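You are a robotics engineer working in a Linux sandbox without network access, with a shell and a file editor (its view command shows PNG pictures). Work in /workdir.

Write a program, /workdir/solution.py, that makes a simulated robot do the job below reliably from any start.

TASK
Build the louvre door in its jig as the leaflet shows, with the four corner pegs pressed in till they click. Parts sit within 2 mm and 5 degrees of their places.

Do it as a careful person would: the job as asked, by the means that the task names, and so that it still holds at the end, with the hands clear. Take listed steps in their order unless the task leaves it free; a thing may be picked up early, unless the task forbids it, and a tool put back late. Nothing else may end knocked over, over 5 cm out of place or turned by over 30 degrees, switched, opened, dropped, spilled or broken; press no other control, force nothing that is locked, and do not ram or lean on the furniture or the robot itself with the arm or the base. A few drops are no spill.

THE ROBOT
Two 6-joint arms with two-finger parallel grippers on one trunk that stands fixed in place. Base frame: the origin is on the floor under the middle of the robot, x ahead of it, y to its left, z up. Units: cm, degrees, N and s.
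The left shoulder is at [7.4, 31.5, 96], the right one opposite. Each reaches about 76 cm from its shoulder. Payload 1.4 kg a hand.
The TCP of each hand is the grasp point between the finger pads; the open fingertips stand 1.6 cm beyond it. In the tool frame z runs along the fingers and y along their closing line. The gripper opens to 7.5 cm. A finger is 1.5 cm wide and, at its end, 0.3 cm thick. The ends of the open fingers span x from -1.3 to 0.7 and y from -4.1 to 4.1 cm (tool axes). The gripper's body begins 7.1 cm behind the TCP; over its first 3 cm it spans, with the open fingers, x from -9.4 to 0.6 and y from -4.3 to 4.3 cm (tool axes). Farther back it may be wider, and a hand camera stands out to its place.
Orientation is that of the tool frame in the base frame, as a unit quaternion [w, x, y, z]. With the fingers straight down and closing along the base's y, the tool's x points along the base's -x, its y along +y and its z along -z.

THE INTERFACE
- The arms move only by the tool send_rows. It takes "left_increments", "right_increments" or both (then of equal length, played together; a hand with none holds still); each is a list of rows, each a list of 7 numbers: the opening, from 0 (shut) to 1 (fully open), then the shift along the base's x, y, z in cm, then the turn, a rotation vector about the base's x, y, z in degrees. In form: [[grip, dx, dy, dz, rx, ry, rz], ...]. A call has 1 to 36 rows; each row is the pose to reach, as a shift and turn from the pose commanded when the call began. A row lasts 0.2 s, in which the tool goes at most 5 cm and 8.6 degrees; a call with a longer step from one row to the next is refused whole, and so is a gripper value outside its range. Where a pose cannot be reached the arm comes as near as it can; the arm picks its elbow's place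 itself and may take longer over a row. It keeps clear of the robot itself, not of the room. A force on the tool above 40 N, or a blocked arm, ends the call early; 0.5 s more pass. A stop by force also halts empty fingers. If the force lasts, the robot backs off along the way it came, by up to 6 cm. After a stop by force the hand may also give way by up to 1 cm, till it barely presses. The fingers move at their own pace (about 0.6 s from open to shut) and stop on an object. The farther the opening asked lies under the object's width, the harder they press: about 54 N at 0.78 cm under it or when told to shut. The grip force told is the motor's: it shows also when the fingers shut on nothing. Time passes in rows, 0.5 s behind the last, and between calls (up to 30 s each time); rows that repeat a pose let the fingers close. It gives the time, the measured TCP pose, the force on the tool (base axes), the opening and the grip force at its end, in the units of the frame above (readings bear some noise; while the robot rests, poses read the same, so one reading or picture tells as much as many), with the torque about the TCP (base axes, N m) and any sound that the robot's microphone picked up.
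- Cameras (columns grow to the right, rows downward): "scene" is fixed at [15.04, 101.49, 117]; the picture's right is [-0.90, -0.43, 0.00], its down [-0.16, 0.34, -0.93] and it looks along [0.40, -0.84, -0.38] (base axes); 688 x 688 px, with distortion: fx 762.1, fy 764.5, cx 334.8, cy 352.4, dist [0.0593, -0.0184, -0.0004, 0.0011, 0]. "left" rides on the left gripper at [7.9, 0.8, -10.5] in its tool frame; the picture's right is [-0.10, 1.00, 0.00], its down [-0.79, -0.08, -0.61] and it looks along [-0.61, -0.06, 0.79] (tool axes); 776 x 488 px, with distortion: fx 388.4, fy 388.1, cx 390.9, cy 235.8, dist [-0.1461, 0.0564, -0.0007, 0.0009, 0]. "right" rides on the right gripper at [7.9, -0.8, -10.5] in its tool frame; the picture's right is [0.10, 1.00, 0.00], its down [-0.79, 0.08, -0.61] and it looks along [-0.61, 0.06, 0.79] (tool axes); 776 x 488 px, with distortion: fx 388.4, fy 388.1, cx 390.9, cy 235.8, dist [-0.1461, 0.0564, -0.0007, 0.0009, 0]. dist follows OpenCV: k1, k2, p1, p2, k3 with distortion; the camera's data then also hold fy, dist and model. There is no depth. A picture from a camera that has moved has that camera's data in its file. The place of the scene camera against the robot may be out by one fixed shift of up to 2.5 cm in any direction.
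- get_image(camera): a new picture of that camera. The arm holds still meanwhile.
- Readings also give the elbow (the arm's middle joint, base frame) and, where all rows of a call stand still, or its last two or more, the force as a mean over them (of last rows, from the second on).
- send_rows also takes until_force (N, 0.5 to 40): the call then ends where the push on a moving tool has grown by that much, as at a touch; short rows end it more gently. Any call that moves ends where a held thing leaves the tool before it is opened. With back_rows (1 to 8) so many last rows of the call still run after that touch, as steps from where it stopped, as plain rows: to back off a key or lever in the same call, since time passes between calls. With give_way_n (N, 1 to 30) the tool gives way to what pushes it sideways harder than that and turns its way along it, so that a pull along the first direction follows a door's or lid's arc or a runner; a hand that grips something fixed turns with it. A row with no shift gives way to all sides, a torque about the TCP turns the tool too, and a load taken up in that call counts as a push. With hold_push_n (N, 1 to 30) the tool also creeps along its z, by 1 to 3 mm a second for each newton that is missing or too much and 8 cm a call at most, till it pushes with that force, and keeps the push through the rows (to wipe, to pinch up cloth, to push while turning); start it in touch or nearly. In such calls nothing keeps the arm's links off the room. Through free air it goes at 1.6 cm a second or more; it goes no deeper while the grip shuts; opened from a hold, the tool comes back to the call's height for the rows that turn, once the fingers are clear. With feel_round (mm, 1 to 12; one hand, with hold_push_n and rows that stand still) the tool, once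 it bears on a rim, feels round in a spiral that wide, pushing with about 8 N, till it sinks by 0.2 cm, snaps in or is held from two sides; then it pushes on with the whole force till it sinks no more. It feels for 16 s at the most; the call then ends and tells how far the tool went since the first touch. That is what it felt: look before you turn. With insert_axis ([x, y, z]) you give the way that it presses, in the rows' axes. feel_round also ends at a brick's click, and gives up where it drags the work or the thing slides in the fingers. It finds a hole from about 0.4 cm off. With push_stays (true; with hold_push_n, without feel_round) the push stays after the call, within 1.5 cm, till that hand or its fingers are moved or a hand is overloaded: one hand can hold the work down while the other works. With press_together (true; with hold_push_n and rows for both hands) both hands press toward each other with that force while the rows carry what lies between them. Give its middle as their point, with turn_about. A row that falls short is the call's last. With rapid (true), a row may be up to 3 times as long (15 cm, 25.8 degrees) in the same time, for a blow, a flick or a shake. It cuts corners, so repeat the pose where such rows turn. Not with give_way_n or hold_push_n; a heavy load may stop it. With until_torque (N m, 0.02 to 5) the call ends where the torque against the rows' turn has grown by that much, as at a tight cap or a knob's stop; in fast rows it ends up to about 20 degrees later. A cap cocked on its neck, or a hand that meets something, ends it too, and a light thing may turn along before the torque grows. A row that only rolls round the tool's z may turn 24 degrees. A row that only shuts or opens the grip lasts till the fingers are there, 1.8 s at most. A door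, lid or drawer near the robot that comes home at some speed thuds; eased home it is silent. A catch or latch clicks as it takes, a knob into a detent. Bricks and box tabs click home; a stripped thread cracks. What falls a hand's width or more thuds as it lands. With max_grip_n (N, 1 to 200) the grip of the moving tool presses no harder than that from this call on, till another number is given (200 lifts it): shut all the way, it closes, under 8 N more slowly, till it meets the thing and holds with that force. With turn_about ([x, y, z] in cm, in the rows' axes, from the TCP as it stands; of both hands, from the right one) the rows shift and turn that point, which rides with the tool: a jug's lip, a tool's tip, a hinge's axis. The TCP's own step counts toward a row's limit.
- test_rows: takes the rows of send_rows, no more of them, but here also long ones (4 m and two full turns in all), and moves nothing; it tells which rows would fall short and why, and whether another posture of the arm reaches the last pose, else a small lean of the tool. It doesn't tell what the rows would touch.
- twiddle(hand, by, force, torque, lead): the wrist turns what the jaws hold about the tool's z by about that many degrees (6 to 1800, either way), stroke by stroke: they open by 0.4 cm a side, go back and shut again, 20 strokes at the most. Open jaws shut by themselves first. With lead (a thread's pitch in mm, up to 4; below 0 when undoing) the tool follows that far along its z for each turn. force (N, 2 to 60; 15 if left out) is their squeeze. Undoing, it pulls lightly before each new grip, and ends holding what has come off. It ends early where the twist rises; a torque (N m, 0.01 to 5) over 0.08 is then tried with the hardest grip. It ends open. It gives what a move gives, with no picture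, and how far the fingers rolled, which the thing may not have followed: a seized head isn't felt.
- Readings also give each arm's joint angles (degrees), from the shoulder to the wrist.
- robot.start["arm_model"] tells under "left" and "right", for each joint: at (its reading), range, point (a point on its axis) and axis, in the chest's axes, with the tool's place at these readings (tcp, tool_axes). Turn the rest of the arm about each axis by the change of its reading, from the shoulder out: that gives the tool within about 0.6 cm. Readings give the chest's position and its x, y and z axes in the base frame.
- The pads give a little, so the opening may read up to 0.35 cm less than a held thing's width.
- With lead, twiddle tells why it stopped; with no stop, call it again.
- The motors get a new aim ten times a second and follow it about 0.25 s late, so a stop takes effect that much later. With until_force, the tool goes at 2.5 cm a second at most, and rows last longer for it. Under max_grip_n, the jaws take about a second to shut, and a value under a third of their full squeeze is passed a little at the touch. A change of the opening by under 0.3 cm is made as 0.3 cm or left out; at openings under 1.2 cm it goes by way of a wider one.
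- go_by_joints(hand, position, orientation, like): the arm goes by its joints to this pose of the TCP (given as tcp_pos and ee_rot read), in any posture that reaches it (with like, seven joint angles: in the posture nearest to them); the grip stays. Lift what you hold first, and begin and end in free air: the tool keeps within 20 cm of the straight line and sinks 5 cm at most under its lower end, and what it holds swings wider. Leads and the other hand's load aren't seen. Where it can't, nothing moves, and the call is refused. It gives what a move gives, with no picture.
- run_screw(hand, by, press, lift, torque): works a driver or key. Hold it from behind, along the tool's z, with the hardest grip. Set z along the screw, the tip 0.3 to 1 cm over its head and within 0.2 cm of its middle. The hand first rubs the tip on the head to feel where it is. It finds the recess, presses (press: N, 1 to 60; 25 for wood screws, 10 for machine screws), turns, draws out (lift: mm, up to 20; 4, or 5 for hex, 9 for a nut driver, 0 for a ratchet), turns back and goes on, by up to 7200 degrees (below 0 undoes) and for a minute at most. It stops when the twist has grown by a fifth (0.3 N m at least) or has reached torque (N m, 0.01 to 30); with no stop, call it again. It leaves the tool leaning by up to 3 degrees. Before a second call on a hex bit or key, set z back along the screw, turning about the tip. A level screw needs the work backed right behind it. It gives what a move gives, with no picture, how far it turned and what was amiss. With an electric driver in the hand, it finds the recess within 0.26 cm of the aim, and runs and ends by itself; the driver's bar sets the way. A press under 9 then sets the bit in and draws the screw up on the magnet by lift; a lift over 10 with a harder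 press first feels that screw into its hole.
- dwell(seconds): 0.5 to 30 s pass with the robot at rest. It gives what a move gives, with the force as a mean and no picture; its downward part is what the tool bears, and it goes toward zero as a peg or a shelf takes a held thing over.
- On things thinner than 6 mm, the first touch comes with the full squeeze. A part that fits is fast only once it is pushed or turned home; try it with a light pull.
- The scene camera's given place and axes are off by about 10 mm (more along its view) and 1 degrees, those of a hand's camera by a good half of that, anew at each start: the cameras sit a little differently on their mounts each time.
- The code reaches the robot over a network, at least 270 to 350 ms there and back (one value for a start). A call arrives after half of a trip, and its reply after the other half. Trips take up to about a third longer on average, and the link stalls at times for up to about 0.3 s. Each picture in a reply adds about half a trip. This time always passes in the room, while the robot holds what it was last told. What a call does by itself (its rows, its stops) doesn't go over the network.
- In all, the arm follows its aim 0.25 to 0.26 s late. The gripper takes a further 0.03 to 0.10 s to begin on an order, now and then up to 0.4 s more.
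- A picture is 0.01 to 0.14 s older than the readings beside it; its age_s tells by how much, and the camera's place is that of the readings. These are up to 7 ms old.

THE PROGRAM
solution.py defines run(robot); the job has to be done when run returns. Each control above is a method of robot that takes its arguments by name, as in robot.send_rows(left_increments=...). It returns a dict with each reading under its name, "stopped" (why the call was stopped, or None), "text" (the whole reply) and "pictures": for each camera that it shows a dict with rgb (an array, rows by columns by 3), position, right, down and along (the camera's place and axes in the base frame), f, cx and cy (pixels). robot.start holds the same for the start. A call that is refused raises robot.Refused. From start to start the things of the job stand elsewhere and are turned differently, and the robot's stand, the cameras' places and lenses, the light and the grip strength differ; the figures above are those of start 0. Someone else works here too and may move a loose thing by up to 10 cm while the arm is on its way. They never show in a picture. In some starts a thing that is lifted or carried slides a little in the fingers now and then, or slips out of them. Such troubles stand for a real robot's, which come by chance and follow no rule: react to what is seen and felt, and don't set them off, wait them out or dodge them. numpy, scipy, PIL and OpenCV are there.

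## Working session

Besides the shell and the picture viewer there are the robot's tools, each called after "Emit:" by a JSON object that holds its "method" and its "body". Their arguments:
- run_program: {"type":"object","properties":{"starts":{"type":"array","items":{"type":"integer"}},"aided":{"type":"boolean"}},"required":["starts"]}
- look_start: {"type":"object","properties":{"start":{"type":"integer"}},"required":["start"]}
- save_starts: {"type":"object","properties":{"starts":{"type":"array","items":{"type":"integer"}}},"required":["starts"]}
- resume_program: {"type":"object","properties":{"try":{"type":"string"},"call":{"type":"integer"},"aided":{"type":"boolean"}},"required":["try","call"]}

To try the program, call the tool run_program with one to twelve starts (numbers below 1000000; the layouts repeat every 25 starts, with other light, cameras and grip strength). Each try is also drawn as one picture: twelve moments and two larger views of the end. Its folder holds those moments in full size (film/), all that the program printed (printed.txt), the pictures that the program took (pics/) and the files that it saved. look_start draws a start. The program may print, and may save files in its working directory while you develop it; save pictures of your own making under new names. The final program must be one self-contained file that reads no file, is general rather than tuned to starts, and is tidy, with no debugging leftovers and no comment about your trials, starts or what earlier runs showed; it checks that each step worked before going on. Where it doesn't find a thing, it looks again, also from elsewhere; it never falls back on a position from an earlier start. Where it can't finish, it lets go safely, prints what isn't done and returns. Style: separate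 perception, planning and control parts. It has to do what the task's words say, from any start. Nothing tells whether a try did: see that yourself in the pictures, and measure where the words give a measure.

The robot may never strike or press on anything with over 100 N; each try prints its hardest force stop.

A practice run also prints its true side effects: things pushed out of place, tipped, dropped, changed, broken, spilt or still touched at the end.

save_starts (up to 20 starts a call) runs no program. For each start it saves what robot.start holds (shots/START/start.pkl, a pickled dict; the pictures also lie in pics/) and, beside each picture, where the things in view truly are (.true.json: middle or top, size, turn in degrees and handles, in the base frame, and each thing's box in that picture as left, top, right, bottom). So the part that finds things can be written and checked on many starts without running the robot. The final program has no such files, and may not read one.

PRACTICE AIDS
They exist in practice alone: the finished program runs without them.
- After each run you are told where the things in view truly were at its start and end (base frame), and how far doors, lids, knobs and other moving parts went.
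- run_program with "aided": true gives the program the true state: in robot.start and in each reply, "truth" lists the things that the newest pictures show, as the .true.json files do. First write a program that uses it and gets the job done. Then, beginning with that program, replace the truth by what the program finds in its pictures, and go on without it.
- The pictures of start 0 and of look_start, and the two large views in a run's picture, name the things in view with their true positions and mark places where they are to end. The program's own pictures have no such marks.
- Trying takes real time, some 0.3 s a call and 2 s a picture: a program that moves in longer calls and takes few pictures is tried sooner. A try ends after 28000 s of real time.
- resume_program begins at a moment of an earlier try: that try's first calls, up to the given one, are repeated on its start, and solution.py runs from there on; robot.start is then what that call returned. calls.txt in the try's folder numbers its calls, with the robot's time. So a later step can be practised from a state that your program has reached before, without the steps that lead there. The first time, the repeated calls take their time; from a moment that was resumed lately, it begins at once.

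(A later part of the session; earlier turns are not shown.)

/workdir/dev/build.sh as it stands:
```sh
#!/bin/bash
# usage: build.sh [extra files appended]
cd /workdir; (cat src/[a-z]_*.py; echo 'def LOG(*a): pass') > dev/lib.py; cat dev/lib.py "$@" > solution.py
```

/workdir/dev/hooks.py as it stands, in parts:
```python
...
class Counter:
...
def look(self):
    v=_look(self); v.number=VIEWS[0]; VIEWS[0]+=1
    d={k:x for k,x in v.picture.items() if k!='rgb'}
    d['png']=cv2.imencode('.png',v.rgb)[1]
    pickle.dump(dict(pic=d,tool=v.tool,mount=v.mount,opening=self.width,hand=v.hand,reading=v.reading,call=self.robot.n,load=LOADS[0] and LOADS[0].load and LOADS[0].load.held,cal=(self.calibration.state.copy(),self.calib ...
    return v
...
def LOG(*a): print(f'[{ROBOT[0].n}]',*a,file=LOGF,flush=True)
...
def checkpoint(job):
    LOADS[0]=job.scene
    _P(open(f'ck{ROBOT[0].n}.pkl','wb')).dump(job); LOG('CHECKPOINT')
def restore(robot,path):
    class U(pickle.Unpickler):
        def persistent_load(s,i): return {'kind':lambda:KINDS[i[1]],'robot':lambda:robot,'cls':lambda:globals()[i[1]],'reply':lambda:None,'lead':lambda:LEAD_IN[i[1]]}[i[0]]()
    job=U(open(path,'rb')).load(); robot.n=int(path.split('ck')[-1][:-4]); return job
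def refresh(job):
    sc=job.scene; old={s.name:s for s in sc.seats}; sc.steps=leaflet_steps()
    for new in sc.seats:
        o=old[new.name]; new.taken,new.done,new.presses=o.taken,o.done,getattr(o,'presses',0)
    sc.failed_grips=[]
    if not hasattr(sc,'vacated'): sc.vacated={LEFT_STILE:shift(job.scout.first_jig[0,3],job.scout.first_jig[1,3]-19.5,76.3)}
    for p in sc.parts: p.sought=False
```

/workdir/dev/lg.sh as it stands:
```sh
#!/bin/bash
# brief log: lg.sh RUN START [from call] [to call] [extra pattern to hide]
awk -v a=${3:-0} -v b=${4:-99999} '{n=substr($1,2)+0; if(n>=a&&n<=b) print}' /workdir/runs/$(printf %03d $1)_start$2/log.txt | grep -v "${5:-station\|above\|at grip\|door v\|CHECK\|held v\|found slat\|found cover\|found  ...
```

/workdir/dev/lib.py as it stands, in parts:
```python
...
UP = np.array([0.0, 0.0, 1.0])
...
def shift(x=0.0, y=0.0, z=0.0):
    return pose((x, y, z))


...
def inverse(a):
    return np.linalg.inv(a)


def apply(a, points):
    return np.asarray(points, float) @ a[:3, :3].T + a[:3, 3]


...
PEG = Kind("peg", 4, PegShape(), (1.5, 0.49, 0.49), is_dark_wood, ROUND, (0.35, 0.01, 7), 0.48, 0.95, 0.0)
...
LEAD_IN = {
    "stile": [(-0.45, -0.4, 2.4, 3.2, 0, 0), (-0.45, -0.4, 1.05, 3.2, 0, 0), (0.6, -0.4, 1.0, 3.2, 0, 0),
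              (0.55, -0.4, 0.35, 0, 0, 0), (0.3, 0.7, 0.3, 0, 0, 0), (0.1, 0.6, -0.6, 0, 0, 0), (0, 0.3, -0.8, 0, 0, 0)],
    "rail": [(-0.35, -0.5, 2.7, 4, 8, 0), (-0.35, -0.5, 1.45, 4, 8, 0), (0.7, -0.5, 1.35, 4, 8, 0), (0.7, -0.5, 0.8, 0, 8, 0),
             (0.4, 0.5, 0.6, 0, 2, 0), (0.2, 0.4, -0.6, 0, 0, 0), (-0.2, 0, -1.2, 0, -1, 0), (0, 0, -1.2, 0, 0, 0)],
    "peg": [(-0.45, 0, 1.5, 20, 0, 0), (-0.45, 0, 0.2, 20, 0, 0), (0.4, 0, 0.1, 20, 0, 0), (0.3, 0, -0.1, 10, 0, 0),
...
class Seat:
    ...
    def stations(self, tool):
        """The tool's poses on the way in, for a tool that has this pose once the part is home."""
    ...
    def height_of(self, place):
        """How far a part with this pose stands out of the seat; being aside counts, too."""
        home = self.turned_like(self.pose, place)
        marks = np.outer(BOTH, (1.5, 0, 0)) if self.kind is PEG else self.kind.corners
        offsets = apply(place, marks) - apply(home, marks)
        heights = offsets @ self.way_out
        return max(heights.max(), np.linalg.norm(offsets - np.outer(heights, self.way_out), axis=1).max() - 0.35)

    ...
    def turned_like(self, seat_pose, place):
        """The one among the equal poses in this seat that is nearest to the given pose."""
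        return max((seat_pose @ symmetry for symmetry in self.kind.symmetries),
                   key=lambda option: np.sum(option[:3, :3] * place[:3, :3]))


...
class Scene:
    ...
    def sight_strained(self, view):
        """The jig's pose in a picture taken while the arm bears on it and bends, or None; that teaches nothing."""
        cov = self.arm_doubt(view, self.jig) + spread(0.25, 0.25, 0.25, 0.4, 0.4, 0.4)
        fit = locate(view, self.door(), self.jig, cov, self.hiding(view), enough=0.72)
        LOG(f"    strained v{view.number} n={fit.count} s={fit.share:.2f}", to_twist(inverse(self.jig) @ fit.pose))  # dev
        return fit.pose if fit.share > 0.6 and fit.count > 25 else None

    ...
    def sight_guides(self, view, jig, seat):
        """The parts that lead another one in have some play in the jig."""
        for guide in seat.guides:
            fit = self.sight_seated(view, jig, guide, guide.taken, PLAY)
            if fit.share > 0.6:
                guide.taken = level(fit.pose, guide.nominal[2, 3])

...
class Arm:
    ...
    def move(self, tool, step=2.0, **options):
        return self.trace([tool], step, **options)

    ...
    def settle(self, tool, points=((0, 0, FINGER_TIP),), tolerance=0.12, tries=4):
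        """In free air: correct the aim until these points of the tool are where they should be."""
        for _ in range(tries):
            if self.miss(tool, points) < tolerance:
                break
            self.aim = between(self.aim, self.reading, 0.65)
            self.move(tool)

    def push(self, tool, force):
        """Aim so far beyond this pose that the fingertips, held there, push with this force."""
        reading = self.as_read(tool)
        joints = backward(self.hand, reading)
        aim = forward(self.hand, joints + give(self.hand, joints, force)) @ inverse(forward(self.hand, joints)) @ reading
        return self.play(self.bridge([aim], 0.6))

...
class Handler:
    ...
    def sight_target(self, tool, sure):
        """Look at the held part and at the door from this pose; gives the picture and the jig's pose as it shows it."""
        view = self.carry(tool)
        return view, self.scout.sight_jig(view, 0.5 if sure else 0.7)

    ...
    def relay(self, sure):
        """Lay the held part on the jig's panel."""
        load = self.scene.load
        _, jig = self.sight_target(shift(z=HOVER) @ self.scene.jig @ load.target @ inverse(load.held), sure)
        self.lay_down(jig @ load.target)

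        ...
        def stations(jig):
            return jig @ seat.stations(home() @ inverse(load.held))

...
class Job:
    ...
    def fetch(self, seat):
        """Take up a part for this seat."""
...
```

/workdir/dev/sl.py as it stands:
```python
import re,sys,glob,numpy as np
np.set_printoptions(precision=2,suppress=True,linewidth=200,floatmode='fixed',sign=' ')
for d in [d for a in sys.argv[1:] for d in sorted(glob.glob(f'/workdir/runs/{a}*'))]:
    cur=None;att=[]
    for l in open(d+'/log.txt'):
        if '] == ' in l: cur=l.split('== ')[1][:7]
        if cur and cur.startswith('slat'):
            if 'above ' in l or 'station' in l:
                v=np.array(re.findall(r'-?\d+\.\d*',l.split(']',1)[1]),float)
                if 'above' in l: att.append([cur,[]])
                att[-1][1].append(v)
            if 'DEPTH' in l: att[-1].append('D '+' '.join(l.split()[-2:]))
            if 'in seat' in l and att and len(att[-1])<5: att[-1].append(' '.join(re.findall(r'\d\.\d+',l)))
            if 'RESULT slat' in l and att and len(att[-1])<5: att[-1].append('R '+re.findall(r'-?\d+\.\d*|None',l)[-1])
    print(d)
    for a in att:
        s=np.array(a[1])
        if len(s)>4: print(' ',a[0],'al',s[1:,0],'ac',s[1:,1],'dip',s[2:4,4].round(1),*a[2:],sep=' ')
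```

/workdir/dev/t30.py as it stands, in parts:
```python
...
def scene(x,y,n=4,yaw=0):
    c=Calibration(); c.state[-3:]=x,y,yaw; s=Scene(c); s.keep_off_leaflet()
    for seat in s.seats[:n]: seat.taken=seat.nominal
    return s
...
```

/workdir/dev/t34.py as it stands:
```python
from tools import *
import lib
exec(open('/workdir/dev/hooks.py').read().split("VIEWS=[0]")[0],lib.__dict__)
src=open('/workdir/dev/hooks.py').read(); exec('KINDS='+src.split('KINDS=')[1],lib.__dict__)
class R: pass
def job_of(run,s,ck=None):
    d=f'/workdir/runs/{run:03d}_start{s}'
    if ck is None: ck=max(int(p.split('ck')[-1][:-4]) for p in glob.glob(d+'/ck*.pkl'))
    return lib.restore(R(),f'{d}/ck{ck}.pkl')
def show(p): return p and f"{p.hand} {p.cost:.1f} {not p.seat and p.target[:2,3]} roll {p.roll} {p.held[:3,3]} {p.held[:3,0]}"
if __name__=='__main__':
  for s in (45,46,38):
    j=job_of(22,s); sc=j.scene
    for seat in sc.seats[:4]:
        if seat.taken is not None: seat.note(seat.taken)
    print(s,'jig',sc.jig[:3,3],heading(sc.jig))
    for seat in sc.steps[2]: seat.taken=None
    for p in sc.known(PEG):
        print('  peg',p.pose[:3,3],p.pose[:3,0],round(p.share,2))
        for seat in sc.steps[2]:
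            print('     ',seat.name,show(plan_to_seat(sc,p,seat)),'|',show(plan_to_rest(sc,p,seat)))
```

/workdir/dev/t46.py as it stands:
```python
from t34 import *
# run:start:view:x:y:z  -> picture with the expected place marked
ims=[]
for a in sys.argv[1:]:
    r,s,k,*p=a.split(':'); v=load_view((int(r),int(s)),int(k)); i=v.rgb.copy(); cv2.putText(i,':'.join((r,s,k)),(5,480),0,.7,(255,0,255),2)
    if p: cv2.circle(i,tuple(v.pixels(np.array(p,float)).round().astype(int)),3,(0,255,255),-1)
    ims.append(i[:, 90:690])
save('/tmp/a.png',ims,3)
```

```bash
cd /workdir && grep -l feel_round dev/*.py; ls runs/036_start129/ck* | tr '\n' ' '; cat > dev/x14.py <<'E'
VARIANTS={
 'A':(0,LEAD_IN['peg']),
 'B':(3,[(-0.35,0,1.6,32,0,0),(-0.35,0,0.6,32,0,0),(0.6,0,0.55,32,0,0),(0.5,0,0.4,16,0,0),(0.3,0,0.2,0,0,0),(0,0,-0.3,0,0,0)]),
 'C':(2.5,[(-0.35,0,1.6,32,0,0),(-0.35,0,0.6,32,0,0),(0.2,0.7,0.6,32,0,0),(0.4,-0.7,0.55,32,0,0),(0.5,0.4,0.5,28,0,0),(0.5,-0.2,0.4,14,0,0),(0.3,0,0.2,0,0,0),(0,0,-0.3,0,0,0)]),
}
def run(robot):
    robot=Counter(robot); job=restore(robot,'/workdir/runs/036_start129/ck306.pkl'); refresh(job); scene=job.scene
    seat=scene.steps[2][0]; h=job.handler
    job.fetch(seat); h.relay(False); job.fetch(seat); checkpoint(job)
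    load=scene.load; arm=job.rig.arms[load.hand]
    for dy,dx in ((0,0),(.2,0),(-.2,0),(.35,0),(-.35,0),(0,.3),(0,-.3)):
      for name,(force,table) in VARIANTS.items():
        seat.lead_in=[(a+dx,b+dy,*c) for a,b,*c in table]
        home=lambda: seat.turned_like(seat.pose,load.target)
        st=lambda jig: jig@seat.stations(home()@inverse(load.held))
        view,jig=h.sight_target(shift(z=1.0)@st(scene.jig)[0],False)
        scene.sight_guides(view,jig,seat)
        above,*onward=st(jig); arm.move(above,step=.8); arm.settle(above,apply(load.held,PEG.corners),tolerance=.15)
        out=[]
        for tool in onward:
            arm.push(tool,-force*UP) if force else arm.move(tool,step=.4)
            foot=(arm.tool@load.held); sgn=np.sign(foot[2,0]); p=apply(foot,(-1.5*sgn,0,0))-((jig@seat.pose)[:3,3]-(0,0,1.5))
            lean=onward[-1][:3,2]*(1,1,0); lean/=np.linalg.norm(lean); out.append((p@lean,p@np.cross(UP,lean),p[2]))
        shown=scene.sight_strained(arm.look()); out=np.array(out)
        LOG('EXP',name,dy,dx,'h',out[:,2],'al',out[:,0],'ac',out[:,1],'D',shown is not None and round(seat.height_of(inverse(shown)@arm.tool@load.held),2))
        arm.move(shift(z=2.8)@arm.tool,step=.8)
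E
dev/build.sh dev/hooks.py dev/x14.py
```

```text
runs/036_start129/ck174.pkl runs/036_start129/ck205.pkl runs/036_start129/ck233.pkl runs/036_start129/ck262.pkl runs/036_start129/ck433.pkl runs/036_start129/ck53.pkl runs/036_start129/ck556.pkl runs/036_start129/ck617.pkl runs/036_start129/ck805.pkl 
```

Emit:
{"method": "resume_program", "body": {"try": "036_start129", "call": 306, "aided": true}}

```text
start 129: the program crashed; ended at 542 s after 0 calls; force stops 0; side effects: none; picture: runs/037_start129/film.png
truly, at the start (base frame, cm): louvre jig middle [47.5, 4.0, 75.8], turned -90.0 degrees; left slotted stile middle [47.5, -15.5, 76.3], turned -90.0 degrees; lapped rail middle [49.6, -27.3, 76.3], turned -180.0 degrees; cover strip middle [46.8, 50.6, 76.0], turned -93.0 degrees; right slotted stile middle [47.5, -21.9, 76.3], turned -90.0 degrees; lapped rail middle [47.5, -34.9, 76.3], turned 0.0 degrees; cover strip middle [46.5, 44.8, 76.0], turned -93.0 degrees; louvre slat middle [31.9, 33.6, 76.4], turned -93.0 degrees; louvre slat middle [35.0, 33.4, 76.4], turned -93.0 degrees; louvre slat middle [38.1, 33.3, 76.4], turned -93.0 degrees; louvre slat middle [41.2, 33.1, 76.4], turned -93.0 degrees; louvre slat middle [44.3, 33.0, 76.4], turned -93.0 degrees; louvre slat middle [47.4, 32.8, 76.4], turned -93.0 degrees; louvre slat middle [50.5, 32.6, 76.4], turned -93.0 degrees; louvre slat middle [53.6, 32.5, 76.4], turned -93.0 degrees; louvre slat middle [56.7, 32.3, 76.4], turned -93.0 degrees
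truly, at the end (base frame, cm): louvre jig middle [40.9, 3.5, 75.8], turned -90.0 degrees; left slotted stile middle [40.9, 13.3, 78.0], turned -90.0 degrees; lapped rail middle [28.2, 3.5, 78.0], turned -90.0 degrees; cover strip middle [46.8, 50.6, 76.0], turned -93.0 degrees; right slotted stile middle [40.9, -6.2, 78.0], turned -90.0 degrees; lapped rail middle [53.6, 3.6, 78.0], turned 90.0 degrees; cover strip middle [46.5, 44.8, 76.0], turned -93.0 degrees; louvre slat middle [31.9, 33.6, 76.4], turned -93.0 degrees; louvre slat middle [35.0, 33.4, 76.4], turned -93.0 degrees; louvre slat middle [38.1, 33.3, 76.4], turned -93.0 degrees; louvre slat middle [41.2, 33.1, 76.4], turned -93.0 degrees; louvre slat middle [44.3, 33.0, 76.4], turned -93.0 degrees; louvre slat middle [47.4, 32.8, 76.4], turned -93.0 degrees; louvre slat middle [50.5, 32.6, 76.4], turned -93.0 degrees; louvre slat middle [53.6, 32.5, 76.4], turned -93.0 degrees; louvre slat middle [56.7, 32.3, 76.4], turned -93.0 degrees
Traceback (most recent call last):
  File "solution.py", line 2397, in run
    robot=Counter(robot); job=restore(robot,'/workdir/runs/036_start129/ck306.pkl'); refresh(job); scene=job.scene
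                              ~~~~~~~^^^^^^^^^^^^^^^^^^^^^^^^^^^^^^^^^^^^^^^^^^^^^^
  File "solution.py", line 2383, in restore
    job=U(open(path,'rb')).load(); robot.n=int(path.split('ck')[-1][:-4]); return job
          ~~~~^^^^^^^^^^^
FileNotFoundError: [Errno 2] No such file or directory: '/workdir/runs/036_start129/ck306.pkl'
```

```bash
cd /workdir && sed -i 's/ck306/ck262/' dev/x14.py && dev/build.sh dev/hooks.py dev/x14.py
```

```text
(no output)
```

Emit:
{"method": "resume_program", "body": {"try": "036_start129", "call": 262, "aided": true}}

```text
start 129: the program ran to its end; ended at 1049 s after 359 calls; force stops 0; side effects: lv peg1 is still touched; picture: runs/038_start129/film.png
truly, at the start (base frame, cm): louvre jig middle [47.5, 4.0, 75.8], turned -90.0 degrees; left slotted stile middle [47.5, -15.5, 76.3], turned -90.0 degrees; lapped rail middle [49.6, -27.3, 76.3], turned -180.0 degrees; cover strip middle [46.8, 50.6, 76.0], turned -93.0 degrees; right slotted stile middle [47.5, -21.9, 76.3], turned -90.0 degrees; lapped rail middle [47.5, -34.9, 76.3], turned 0.0 degrees; cover strip middle [46.5, 44.8, 76.0], turned -93.0 degrees; louvre slat middle [31.9, 33.6, 76.4], turned -93.0 degrees; louvre slat middle [35.0, 33.4, 76.4], turned -93.0 degrees; louvre slat middle [38.1, 33.3, 76.4], turned -93.0 degrees; louvre slat middle [41.2, 33.1, 76.4], turned -93.0 degrees; louvre slat middle [44.3, 33.0, 76.4], turned -93.0 degrees; louvre slat middle [47.4, 32.8, 76.4], turned -93.0 degrees; louvre slat middle [50.5, 32.6, 76.4], turned -93.0 degrees; louvre slat middle [53.6, 32.5, 76.4], turned -93.0 degrees; louvre slat middle [56.7, 32.3, 76.4], turned -93.0 degrees
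truly, at the end (base frame, cm): louvre jig middle [40.9, 3.5, 75.8], turned -90.0 degrees; left slotted stile middle [40.9, 13.3, 78.0], turned -90.0 degrees; lapped rail middle [28.2, 3.5, 78.0], turned -90.0 degrees; cover strip middle [46.8, 50.6, 76.0], turned -93.0 degrees; right slotted stile middle [40.9, -6.2, 78.0], turned -90.0 degrees; lapped rail middle [53.5, 3.5, 78.0], turned 90.0 degrees; cover strip middle [46.5, 44.8, 76.0], turned -93.0 degrees; louvre slat middle [31.9, 33.6, 76.4], turned -93.0 degrees; louvre slat middle [35.0, 33.4, 76.4], turned -93.0 degrees; louvre slat middle [38.1, 33.3, 76.4], turned -93.0 degrees; louvre slat middle [41.2, 33.1, 76.4], turned -93.0 degrees; louvre slat middle [44.3, 33.0, 76.4], turned -93.0 degrees; louvre slat middle [47.4, 32.8, 76.4], turned -93.0 degrees; louvre slat middle [50.5, 32.6, 76.4], turned -93.0 degrees; louvre slat middle [53.6, 32.5, 76.4], turned -93.0 degrees; louvre slat middle [56.7, 32.3, 76.4], turned -93.0 degrees
```

```bash
cd /workdir; grep -h "EXP\|==\|SLID\|CHECK" runs/038*/log.txt | sed 's/  */ /g' | cut -c1-230
```

```text
[306] == far left peg right cost 8.6 to rest [ 35.37 -47.21 75.32] roll 0 held [ 0.03 -0. 1.2 ] [ 1. -0. 0.09]
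[319] held v24 n=18 s=1.00 [-0.15 0.01 -0.43 -0.02 -1.96 0.23] SLID
[328] == far left peg left cost 3.7 to seat [34.94 -0.98 77.35] roll 0 held [-0.34 0. 1.89] [-0.71 0. 0.71]
[338] CHECKPOINT
[349] EXP A 0 0 h [1.04 1.04 0.89 0.87 0.87] al [-0.62 -0.16 0.13 0.14 0.15] ac [-0.08 -0.07 0.06 0.07 0.06] D 0.83
[361] EXP B 0 0 h [ 1.03 0.72 0.62 -0.16 -0.17] al [-0.59 0.16 -0.06 -0.1 -0.09] ac [ 0.03 0.2 0.09 0.02 -0.01] D -0.08
[376] EXP C 0 0 h [ 0.96 0.64 0.56 0.62 0.43 -0.17 -0.21] al [-0.55 -0.03 -0.11 0. -0.03 -0.03 -0.14] ac [0.07 0.31 0.12 0.18 0.14 0.11 0.08] D -0.09
[389] EXP A 0.2 0 h [ 0.9 0.92 0.78 -0.13 -0.2 ] al [-0.4 0.26 0.23 0.14 0.02] ac [ 0.19 -0.01 0.09 0.1 0.07] D -0.24
[401] EXP B 0.2 0 h [ 0.88 0.59 0.51 -0.15 -0.19] al [-0.5 0.07 0.15 -0.04 -0.1 ] ac [0.18 0.26 0.2 0.12 0.09] D -0.26
[416] EXP C 0.2 0 h [ 0.8 0.59 0.53 0.56 0.45 -0.15 -0.18] al [-0.28 0.09 -0.09 0.07 0.12 0.11 0.01] ac [0.16 0.23 0.13 0.21 0.13 0.1 0.05] D -0.18
[428] EXP A -0.2 0 h [0.97 0.97 0.95 0.99 0.98] al [-0.41 -0.04 -0.02 0.51 0.47] ac [-0.18 -0.14 -0.17 -0.45 -0.46] D 0.93
[442] EXP B -0.2 0 h [ 0.96 0.51 0.5 -0.12 -0.17] al [-0.52 0.13 0.04 0.14 -0.06] ac [0. 0.21 0.16 0.1 0.04] D -0.2
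[456] EXP C -0.2 0 h [ 0.89 0.59 0.52 0.58 0.47 -0.11 -0.18] al [-0.48 0.13 0.01 0.15 -0.01 -0.01 -0.03] ac [-0.02 0.24 0.09 0.13 0.04 -0.01 -0. ] D -0.05
[468] EXP A 0.35 0 h [ 0.99 0.54 0.36 -0.08 -0.09] al [-0.39 0.26 0.22 0.15 0.12] ac [0.2 0.22 0.15 0.16 0.07] D -0.23
[482] EXP B 0.35 0 h [ 0.96 0.56 0.54 -0.09 -0.14] al [-0.45 0.16 0.09 -0. -0.1 ] ac [0.44 0.3 0.18 0.16 0.11] D -0.22
[496] EXP C 0.35 0 h [ 1.04 1.04 0.74 0.62 0.43 -0.16 -0.14] al [-0.6 -0.28 -0.11 -0.05 0.02 0.17 -0.03] ac [0.5 0.61 0.22 0.1 0.17 0.22 0.11] D -0.02
[501] held v64 n=15 s=0.75 [ 0.08 0. 0.02 0.01 -1.99 0.09] SLID
[509] EXP A -0.35 0 h [0.94 0.98 0.95 0.9 0.86] al [-0.21 -0.05 0.27 0.38 0.37] ac [-0.29 -0.37 -0.61 -0.69 -0.72] D 0.9
[523] EXP B -0.35 0 h [1.04 0.98 0.96 0.88 0.89] al [-0.59 -0.23 -0.28 -0.16 -0.15] ac [-0.35 -0.23 -0.28 -0.39 -0.45] D 0.86
[537] EXP C -0.35 0 h [0.98 1.08 0.94 1.04 0.94 0.88 0.93] al [-0.54 -0.33 -0.36 -0.29 -0.33 -0.11 -0.13] ac [-0.27 -0.21 -0.24 -0.22 -0.24 -0.4 -0.47] D 0.86
[550] EXP A 0 0.3 h [0.84 0.85 0.74 0.72 0.68] al [-0.14 0.11 0.22 0.26 0.18] ac [0.01 0.07 0.14 0.13 0.12] D 0.8
[565] EXP B 0 0.3 h [ 0.86 0.64 0.48 -0.17 -0.12] al [-0.25 0.21 0.21 0.09 0.14] ac [0.09 0.2 0.2 0.1 0.08] D -0.27
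[580] EXP C 0 0.3 h [ 0.69 0.55 0.47 0.56 0.39 -0.11 -0.19] al [-0.26 0.07 -0.01 0.14 0.16 -0.03 0.08] ac [0.17 0.31 0.18 0.19 0.17 0.05 0.08] D -0.23
[592] EXP A 0 -0.3 h [1. 0.98 0.96 0.97 0.97] al [-0.8 -0.35 0.04 0.09 -0.1 ] ac [-0.04 -0.07 -0.33 -0.44 -0.5 ] D 0.89
[604] EXP B 0 -0.3 h [ 1.08 1.06 0.47 -0.13 -0.12] al [-0.88 -0.4 -0.06 -0.14 -0.15] ac [-0.01 0.08 0.13 0.11 0.08] D -0.2
[620] EXP C 0 -0.3 h [ 0.93 1.05 0.94 1.07 0.45 -0.16 -0.18] al [-0.66 -0.5 -0.56 -0.39 -0.07 -0.19 -0.23] ac [0.08 0.12 0.07 0.03 0.08 0.08 0.02] D -0.06
```

```bash
cd /workdir && dev/lg.sh 36 126 850 940 "CHECK\|either\|in seat" | cut -c1-150; echo; dev/lg.sh 36 131 780 850 "CHECK\|either\|in seat\|door v" | cut -c1-150
```

```text
[850] held v202 n=40 s=0.93 [-0.09 -0.01 0.12 -0.06 -0.27 -0.2 ] 
[853] part v203 70 0.85 [-0.07 -0.01 -0.34 0.52 0.65 0.03]
[855] part v204 71 0.87 [ 0.03 0. 0.03 0.07 -0.02 -0.14]
[858] at grip [ 0.03 0.02 0.01 0.15 -0.03 0. ]
[867] held v206 n=48 s=0.81 [-0.01 -0.05 0.12 -0.29 -0.06 -0.31] 
[867] door v206 n=438 s=0.69 [ 0.07 0.18 -0.12 0.26 0.25 0.14]
[869] find jig [(648, 0.74, [41.3, 14.2]), (46, 0.25, [29.4, -12.6]), (200, 0.15, [33.0, 48.2]), (651, 0.74, [41.3, 14.2])]
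[869] TROUBLE the jig had to be found anew
[873] held v209 n=47 s=0.80 [ 0.01 0. 0. -0.02 -0.05 -0.12] 
[873] door v209 n=450 s=0.70 [ 0.16 0.11 -0.28 0.56 0.52 0.22]
[875] above [ -0.04 0.1 1.73 -18.04 0.15 0.07]
[876] station [ -0.04 0.16 0.84 -17.95 -0.22 0.11]
[877] station [ -0.06 0.36 0.69 -18.62 0.23 -0.18]
[878] station [ 0.14 0.16 0.6 -9.73 -0.41 -0.85]
[879] station [ 0.07 -0.03 0.41 0.14 -0.42 -0.86]
[880] station [ 0.07 -0.01 0.33 0.36 -0.67 -0.8 ]
[881] strained v210 n=477 s=0.72 [ 0.4 -0.2 -0.28 0.23 -0.59 -0.11]
[881] DEPTH right cover strip 0.48 0.63
[886] held v212 n=49 s=0.84 [ 0.01 -0.01 -0. 0.02 -0.11 -0.07] 
[886] door v212 n=464 s=0.72 [ 0.09 0.02 -0.39 0.03 0.51 -0.38]
[888] above [ -0.02 0.06 1.76 -17.79 0.11 0.07]
[889] station [ 0.08 -0.02 1.09 -18.09 -0.25 -0.22]
[890] station [ -0.02 0.56 0.94 -18.65 -0.14 0. ]
[891] station [ 0.01 0.27 0.71 -9.69 -0.57 -0.44]
[892] station [ 0.02 0.09 0.52 -0.38 -0.53 -0.48]
[893] station [-0. 0.09 0.4 -0.38 -0.53 -0.48]
[894] strained v213 n=481 s=0.74 [ 0.26 -0.13 -0.2 -0.03 -0.36 -0.3 ]
[894] DEPTH right cover strip 0.56 0.57
[899] held v215 n=50 s=0.88 [ 0.01 -0.02 -0.01 -0.07 -0.12 0.35] 
[907] laid v216 (38, 0.9, ([ 0.14, 0.32, -0.24, 0.07, -0.05, -0.12]))
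[907] found cover strip [35.55 -5.4 76.73] yaw -162 tilt 0 share 0.85
[907] TROUBLE the right cover strip does not go in
[907] == right cover strip left cost 2.4 to seat [35.55 -5.4 76.73] roll 0 held [-4.47 0. 2.16] [ 0.98 -0. -0.17]
[910] part v217 55 0.93 [-0.26 0.19 -0.52 0.01 0.01 -0.09]
[913] at grip [-0.01 -0.08 -0.1 -0.23 -0.1 -0.18]
[919] held v219 n=50 s=0.81 [ 0.02 -0.08 0.1 0.13 0.36 0.5 ] 
[919] door v219 n=480 s=0.73 [-0.15 -0.09 -0.15 0.1 0.28 -0.06]
[924] above [ 0.19 0.08 2.02 -18.09 -0.12 0.08]
[925] station [ 0.18 -0.1 0.91 -18.17 -0.11 -0.16]
[926] station [ 0.16 0.42 0.82 -18.68 -0.21 -0.07]
[927] station [ 0.07 0.17 0.53 -10.17 0.18 -0.32]
[928] station [ 0.05 -0.02 0.16 -0.47 0.38 -0.44]
[929] station [ 0.06 -0.07 0.09 -0.47 0.37 -0.33]
[930] strained v220 n=512 s=0.73 [ 0.02 -0.21 -0.25 -0.01 -0.62 -0.31]
[930] DEPTH right cover strip 0.18 0.32
[934] door v221 n=736 s=0.78 [-0.17 0.09 -0.04 -0.24 0.39 -0.16]
[934] RESULT right cover strip v221 (37, 0.86, ([ 0.03, -0.05, -0.03, 0.14, -0.44, -0.09]), (0.05))
[936] door v222 n=793 s=0.66 [-0.03 -0.23 0.09 -0.18 0.07 -0.06]
[936] review left cover strip v222 (43, 0.81, (0.03))
[936] review right cover strip v222 (44, 0.73, (0.09))

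[781] above [ 0.11 0.03 1.82 -17.88 -0.13 0.12]
[782] station [ 0.03 0.15 1.11 -18. 0.22 0.22]
[783] station [ 0.09 0.28 1.15 -19.5 0.01 0.06]
[784] station [ 0.04 0.18 0.84 -10.29 0.01 -0.3 ]
[785] station [ 0.06 -0.09 0.56 -0.99 0.07 -0.29]
[786] station [-0. -0.13 0.48 -0.88 0.18 -0.28]
[787] strained v195 n=517 s=0.82 [-0.13 -0.15 -0.12 -0.03 0.12 -0.01]
[787] DEPTH right cover strip 0.54 0.61
[792] held v197 n=30 s=0.88 [ 0. 0. 0.01 0.02 -0.11 0.02] 
[793] above [ -0.06 -0. 1.82 -18.07 0.01 0.15]
[794] station [ -0.03 -0.01 1.19 -18.2 0.01 0.15]
[795] station [ 0.06 0.14 1.2 -19.35 0.03 0.11]
[796] station [ 0.05 -0.09 1.05 -10.84 0.49 0.05]
[797] station [ 0.03 -0.36 1.06 -1.75 0.22 -0.18]
[798] station [ 0.04 -0.39 1. -1.75 0.34 -0.18]
[799] strained v198 n=563 s=0.86 [-0.09 -0.18 -0.12 0.05 -0.03 -0.11]
[799] DEPTH right cover strip 1.15 1.28
[804] held v200 n=31 s=0.91 [ 0.01 -0. 0.02 0.02 -0.12 -0.1 ] 
[812] laid v201 (56, 1.0, ([ 0.37, 0.15, 0.03, 0.26, -0.14, 0.52]))
[812] found cover strip [36.69 48.63 76.56] yaw 6 tilt 1 share 0.98
[812] TROUBLE the right cover strip does not go in
[812] == right cover strip left cost 2.1 to seat [36.69 48.63 76.56] roll 0 held [-4.51 0. 1.72] [-1. 0. 0.09]
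[814] part v202 56 1.0 [ 0.13 -0.07 0.03 0.2 0.01 -0.12]
[818] at grip [-0.04 0.07 -0.05 0.01 -0.11 0.08]
[824] held v204 n=44 s=0.79 [-0.24 0.03 0.11 1.45 0.9 0.63] SLID
[828] above [ -0.07 0.08 1.88 -17.79 -0.07 -0.24]
[829] station [ 0.04 -0.12 0.89 -18.25 -0.29 -0.37]
[830] station [ 0.13 0.37 0.89 -18.71 -0.16 -0.27]
[831] station [ 0.07 0.14 0.62 -10.43 -0.26 -0.19]
[832] station [ 0.11 -0.03 0.34 -0.92 -0.31 0.07]
[833] station [ 0.08 -0.1 0.28 -0.92 -0.32 -0.04]
[834] strained v205 n=530 s=0.85 [-0.1 -0.15 -0.09 0.04 0.13 -0.16]
[834] DEPTH right cover strip 0.38 0.41
[838] RESULT right cover strip v206 (45, 0.87, ([ 0.07, -0.04, -0.04, -0.06, -0.67, -0.13]), (0.09))
[840] review left cover strip v207 (41, 0.79, (0.09))
[840] review right cover strip v207 (42, 0.72, (0.08))
```

```bash
cd /workdir && python3 dev/sl.py 036_start127 036_start126 | cut -c1-200; dev/lg.sh 36 127 715 1110 "station\|above\|at grip\|door v\|CHECK\|either\|in seat\|strained" | cut -c1-150
```

```text
/workdir/runs/036_start127
  slat 10 al [-0.11  0.39  0.20  0.25  0.09] ac [ 0.17  0.02  0.11  0.07  0.05] dip [ 7.80  2.50] D -0.22 -0.07 0.9 0.9 R -0.0
  slat 1  al [-0.15  0.61  0.54  0.36  0.31] ac [ 0.11 -0.02 -0.02  0.03 -0.05] dip [ 7.70  2.50] D -0.04 0.1 0.89 0.89 R -0.01
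  slat 2  al [-0.39  0.43  0.29  0.26  0.20] ac [ 0.19 -0.02 -0.00  0.01  0.01] dip [ 7.50  2.50] D 0.02 0.18 0.83 0.81 R -0.0
  slat 3  al [-0.26  0.60  0.49  0.39  0.24] ac [ 0.39  0.02  0.03  0.03  0.03] dip [ 7.80  2.50] D -0.15 -0.0 0.79 0.77 R 0.1
  slat 4  al [-0.26  0.57  0.45  0.37  0.32] ac [ 0.27  0.07  0.03  0.05  0.01] dip [ 8.20  2.80] D -0.07 0.17 0.82 0.83 R 0.02
  slat 5  al [-0.39  0.36  0.34  0.26  0.11] ac [ 0.15  0.04  0.02  0.02 -0.03] dip [ 7.40  2.60] D -0.27 -0.12 0.83 0.83 R -0.01
  slat 6  al [-0.33  0.41  0.29  0.16  0.11] ac [ 0.16  0.04  0.02  0.07  0.02] dip [ 7.80  2.90] D -0.29 -0.13 0.91 0.91 R -0.0
  slat 7  al [ 0.04  0.43  0.31  0.29  0.33] ac [ 0.10 -0.00 -0.02  0.01  0.03] dip [ 7.80  2.60] D 0.54 0.82
  slat 7  al [-0.32  0.49  0.32  0.26  0.16] ac [ 0.17  0.03 -0.00 -0.00 -0.03] dip [ 7.60  2.70] D -0.16 0.05 0.88 0.88 R -0.03
  slat 8  al [-0.35  0.39  0.26  0.22  0.14] ac [ 0.24 -0.03 -0.02  0.07 -0.02] dip [ 7.60  2.60] D -0.01 0.24 0.99 1.0 R -0.03
  slat 9  al [-0.44  0.09  0.07  0.18  0.18] ac [ 0.55  0.01 -0.02 -0.18 -0.28] dip [ 8.50  3.00] D 1.01 False
/workdir/runs/036_start126
  slat 10 al [-0.01  0.18  0.17  0.19  0.25] ac [ 0.28  0.22 -0.01 -0.00 -0.02] dip [ 7.80  3.00] D -0.0 -0.04 0.72 0.81 R -0.0
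  slat 1  al [-0.27  0.32  0.26  0.07 -0.03] ac [ 0.14  0.09  0.03  0.07  0.04] dip [ 7.80  2.70] D -0.07 0.02 0.86 0.87 R -0.0
  slat 2  al [-0.07  0.32  0.17  0.21  0.12] ac [ 0.02 -0.03 -0.00 -0.07 -0.04] dip [ 8.00  3.00] D 0.02 0.09 0.91 0.93 R -0.03
  slat 3  al [-0.05  0.25  0.18  0.03  0.04] ac [ 0.10  0.10 -0.01  0.05  0.03] dip [ 8.40  3.00] D -0.08 0.09 0.91 0.93 R 0.06
  slat 4  al [-0.17  0.32  0.29  0.14  0.15] ac [ 0.08  0.04  0.01  0.01 -0.03] dip [ 7.70  2.70] D -0.14 -0.13 0.88 0.89 R 0.09
  slat 5  al [-0.20  0.47  0.35  0.22  0.29] ac [ 0.12  0.08  0.01  0.02 -0.01] dip [ 7.70  2.60] D -0.02 -0.1 0.9 0.94 R 0.08
  slat 6  al [-0.31 -0.09  0.01  0.08  0.15] ac [-0.06 -0.14 -0.16 -0.17 -0.24] dip [ 9.20  3.80] D 1.06 1.19
  slat 6  al [-0.21  0.36  0.22  0.16  0.12] ac [ 0.03  0.02 -0.04 -0.02 -0.07] dip [ 7.90  3.00] D -0.03 0.12 0.91 0.9 R -0.02
  slat 7  al [-0.24  0.18  0.07  0.09 -0.02] ac [ 0.06  0.07  0.02  0.03  0.01] dip [ 8.50  3.60] D 0.09 0.24 0.88 0.87 R 0.11
  slat 8  al [-0.22  0.58  0.39  0.37  0.42] ac [ 0.48  0.08  0.05  0.02 -0.02] dip [ 7.80  2.80] D 0.21 0.3 0.87 0.89 R 0.09
  slat 9  al [-0.30  0.47  0.26  0.32  0.29] ac [ 0.31  0.03  0.05 -0.00 -0.03] dip [ 7.60  2.30] D 0.17 0.29 0.89 0.89 R 0.1
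[716] RESULT near right peg v157 (28, 0.9, ([ 0.38, -0.02, -0.01, -0.11, 0.22, 0.7 ]), (-0.3))
[721] press 3.3 [-0.34 0.17 -0.33] [1.3, -0.2, 0.5]
[722] press 0.9 [-0.35 0.23 -0.5 ] [-1.7, 2.3, 3.4]
[723] press 3.1 [-0.39 0.25 -0.54] [-0.4, -0.1, 5.9]
[724] press 6.2 [-0.4 0.29 -0.78] [-0.1, 0.0, 5.3]
[725] press 8.0 [-0.42 0.31 -0.97] [-0.2, -0.3, 8.3]
[726] press 10.3 [-0.38 0.38 -1.08] [-0.1, -0.4, 11.1]
[727] press 12.9 [-0.42 0.34 -1.13] [0.6, -1.1, 13.2]
[728] press 15.9 [-0.42 0.37 -1.21] [0.6, -0.5, 15.1]
[729] NOTE 729 heard snap
[729] press 18.7 [-0.43 0.35 -1.61] [1.1, -0.5, 16.9]
[732] RESULT near right peg v159 (22, 0.67, ([ 1.74, 0. , -0.04, -0.1 , -0.1 , 0.68]), (-0.32))
[732] == slat 10 left cost 0.3 to seat [40.22 43.38 76.5 ] roll 0 held [-3.04 0. 1.9 ] [-1. 0. -0.09]
[735] part v160 138 0.91 [-0.24 0.47 -0.22 -0.48 0.45 -0.13]
[745] held v162 n=39 s=0.63 [ 0.01 -0.01 0. -0.21 -0.19 0.1 ] 
[755] DEPTH slat 10 -0.22 -0.07
[761] RESULT slat 10 v165 (72, 0.9, ([-0. , 0.03, 0.01, -0.62, -0.07, 0.1 ]), (-0.0))
[761] == slat 1 left cost 0.4 to seat [43.4 43.51 76.47] roll 0 held [-3. -0. 1.5] [-1. -0. -0.09]
[764] part v166 136 0.89 [ 0.11 0.64 -0.14 0.17 0.1 0.31]
[775] held v168 n=38 s=0.61 [-0.08 0.01 -0.01 -0.24 0.07 0.1 ] 
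[785] DEPTH slat 1 -0.04 0.1
[791] RESULT slat 1 v171 (62, 0.89, ([ 0.04, 0.02, -0. , -0.02, -0.04, 0.04]), (-0.01))
[791] == slat 2 left cost 0.4 to seat [46.82 43.92 76.46] roll 0 held [-3. -0. 1.5] [-1. 0. -0.09]
[794] part v172 93 0.9 [ 0.16 0.99 -0.06 0.01 0.02 0.37]
[806] held v174 n=45 s=0.71 [-0.16 0. 0.07 0.39 -3.86 0.18] SLID
[814] DEPTH slat 2 0.02 0.18
[820] RESULT slat 2 v177 (54, 0.83, ([ 0.04, 0.02, -0. , -0.29, -0.02, 0.01]), (-0.0))
[820] == slat 3 left cost 0.4 to seat [49.58 44.27 76.51] roll 0 held [-3. 0. 1.5] [-1. -0. -0.09]
[823] part v178 125 0.82 [ 0.06 0.56 -0.17 0.31 0.52 -0.08]
[834] held v180 n=37 s=0.62 [-0.09 0.01 0.03 0.32 0.03 -0.02] 
[844] DEPTH slat 3 -0.15 -0.0
[850] RESULT slat 3 v183 (81, 0.79, ([-0.09, -0.02, 0.07, 0.03, 0.22, 0.15]), (0.1))
[850] == slat 4 left cost 0.4 to seat [52.92 44.69 76.38] roll 0 held [-3. 0. 1.5] [-1. -0. -0.09]
[853] part v184 132 0.87 [-0.27 0.15 0.08 -0.4 -0.02 0.06]
[864] held v186 n=31 s=0.51 [ 0.07 0.02 -0. -0.13 -0.07 0.19] 
[871] DEPTH slat 4 -0.07 0.17
[877] RESULT slat 4 v189 (51, 0.82, ([ 0.02, 0.01, 0. , -0.3 , 0.09, -0.06]), (0.02))
[877] == slat 5 left cost 2.2 to seat [56.28 45.05 76.54] roll 0 held [-2.94 -0. 0.9 ] [ 0.94 -0. 0.34]
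[879] part v190 92 0.83 [-0.34 -0.25 0.03 0.09 0.12 -0.14]
[888] held v192 n=33 s=0.63 [ 0.08 0.01 0.02 0.29 -0.01 0.05] 
[898] DEPTH slat 5 -0.27 -0.12
[904] RESULT slat 5 v195 (54, 0.83, ([ 0.01, 0.02, -0.01, -0.15, 0.02, 0.01]), (-0.01))
[904] == slat 6 left cost 3.2 to seat [59.33 45.41 76.34] roll 10 held [-2.99 -0.12 1.29] [ 0.98 -0. 0.17]
[906] part v196 111 0.74 [-0.25 -0.03 0.19 -0.43 0.13 0.04]
[911] light width 0.49 [ 0.06 -0.33 0.19 0.85 0.02 -0.02]
[918] held v198 n=50 s=0.79 [ 0.37 0. -0.31 -0.05 -1.29 0.08] SLID
[927] DEPTH slat 6 -0.29 -0.13
[933] RESULT slat 6 v201 (71, 0.91, ([ 0. , 0.02, -0.01, -0.36, 0.09, -0.1 ]), (-0.0))
[933] == slat 7 left cost 12.0 to seat [33.54 42.39 76.46] roll -33 held [-3. 0.38 1.59] [-1. -0. 0.]
[936] part v202 74 0.9 [ 0. -0.15 0.04 -0.18 0.3 0.17]
[940] light width 0.75 [ 0.13 0.08 -0.13 -0.33 0.06 -0.12]
[948] held v204 n=27 s=0.45 [-0.22 0.01 -0.04 0.22 0.23 -0.56] 
[957] DEPTH slat 7 0.54 0.82
[963] held v207 n=38 s=0.63 [ 0.14 -0.02 0. -0.27 -0.62 0.2 ] 
[973] laid v208 (65, 0.89, ([ 0.19, -0.12, -0.01, -0.32, 0.32, -0.07]))
[973] found slat [33.78 42.6 76.5 ] yaw 97 tilt 0 share 0.88
[973] TROUBLE the slat 7 does not go in
[973] == slat 7 left cost 2.2 to seat [33.78 42.6 76.5 ] roll 0 held [-3. -0. 1.7] [-1. -0. 0.]
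[975] part v209 131 0.86 [-0.03 0.02 0.55 -0.04 -0.23 0.11]
[985] held v211 n=34 s=0.56 [-0.07 -0.01 -0. -0.26 -0.31 -0. ] 
[995] DEPTH slat 7 -0.16 0.05
[1001] RESULT slat 7 v214 (68, 0.88, ([-0. , 0.01, -0.02, -0.58, 0.05, -0.05]), (-0.03))
[1001] == slat 8 left cost 0.3 to seat [34.25 42.39 76.38] roll 0 held [-3. 0. 1.5] [-1. -0. -0.09]
[1004] part v215 106 0.88 [-0.43 -1.73 0.09 0.02 0.29 0.45]
[1015] held v217 n=47 s=0.77 [ 0.03 0.01 -0.05 -0.6 0.59 -0.04] 
[1024] DEPTH slat 8 -0.01 0.24
[1030] RESULT slat 8 v220 (79, 0.99, ([-0. , 0.02, -0.01, -0.81, 0.06, -0.03]), (-0.03))
[1038] found slat [39.99 28.33 77.36] yaw 5 tilt 1 share 0.58
[1038] TROUBLE there is no slat in reach
[1046] found slat [39.82 28.42 77.53] yaw 4 tilt 2 share 0.55
[1046] TROUBLE there is no slat in reach
[1054] found slat [39.72 28.25 77.79] yaw 4 tilt 0 share 0.56
[1054] TROUBLE there is no slat in reach
[1062] found slat [39.64 28.58 77.65] yaw 5 tilt 1 share 0.56
[1062] TROUBLE there is no slat in reach
[1070] found slat [39.68 28.31 77.72] yaw 4 tilt 1 share 0.58
[1070] TROUBLE there is no slat in reach
[1078] found slat [48.48 49.47 76.14] yaw 7 tilt 1 share 0.60
[1078] == slat 9 left cost 0.4 to seat [48.48 49.47 76.14] roll 0 held [-3. 0. 1.7] [-1. 0. 0.]
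[1080] part v245 57 0.48 [-1.29 0.2 -0.09 -0.29 -0.19 0.52]
[1080] LOST a slat was lost [48.48 49.47 76.14]
[1086] found slat [40.56 35.67 75.42] yaw 7 tilt 87 share 0.55
[1086] == slat 9 left cost 7.1 to hand [40.56 35.67 75.42] roll 0 held [-2.98 0.01 1.23] [-1. 0. -0.09]
[1088] part v249 85 0.62 [-1. 0.44 0.54 -0.07 0.35 0.28]
[1091] width 0.00
[1093] LOST a slat was lost [39.63 35.04 75.9 ]
[1099] found slat [40.59 16.78 78.72] yaw 95 tilt 1 share 0.75
[1099] == slat 9 left cost 11.8 to seat [40.59 16.78 78.72] roll 33 held [-2.99 -0.38 1.39] [ 1. -0. 0.09]
[1101] part v253 50 0.79 [-0.71 -0.32 0.1 0.1 0.12 -0.02]
[1105] light width 0.53 [-0.06 -0.02 -0.01 0.09 -0.33 -0.08]
[1108] STOP 1108 stopped in row 3 (left hand): the held thing left the tool; the commanded pose is now the measured one
[1108] LOST a slat was lost [41.31 16.16 82.86]
```

```bash
cd /workdir && grep "found slat" runs/036_start127/log.txt | head -10; cd dev && python3 t46.py 36:127:221 36:127:222 36:127:223 36:127:224
```

```text
[53]   found slat [40.22 43.38 76.5 ] yaw 98 tilt 1 share 0.61
[53]   found slat [43.91 24.28 77.64] yaw 2 tilt 1 share 0.62
[53]   found slat [46.82 43.92 76.46] yaw 97 tilt 0 share 0.71
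[53]   found slat [56.28 45.05 76.54] yaw 97 tilt 0 share 0.71
[53]   found slat [52.92 44.69 76.38] yaw 97 tilt 0 share 0.69
[53]   found slat [49.58 44.27 76.51] yaw 97 tilt 1 share 0.68
[53]   found slat [34.25 42.39 76.38] yaw 97 tilt 0 share 0.67
[53]   found slat [43.4  43.51 76.47] yaw 97 tilt 0 share 0.64
[53]   found slat [59.33 45.41 76.34] yaw 97 tilt 1 share 0.66
[53]   found slat [33.54 42.39 76.46] yaw 97 tilt 1 share 0.63
```

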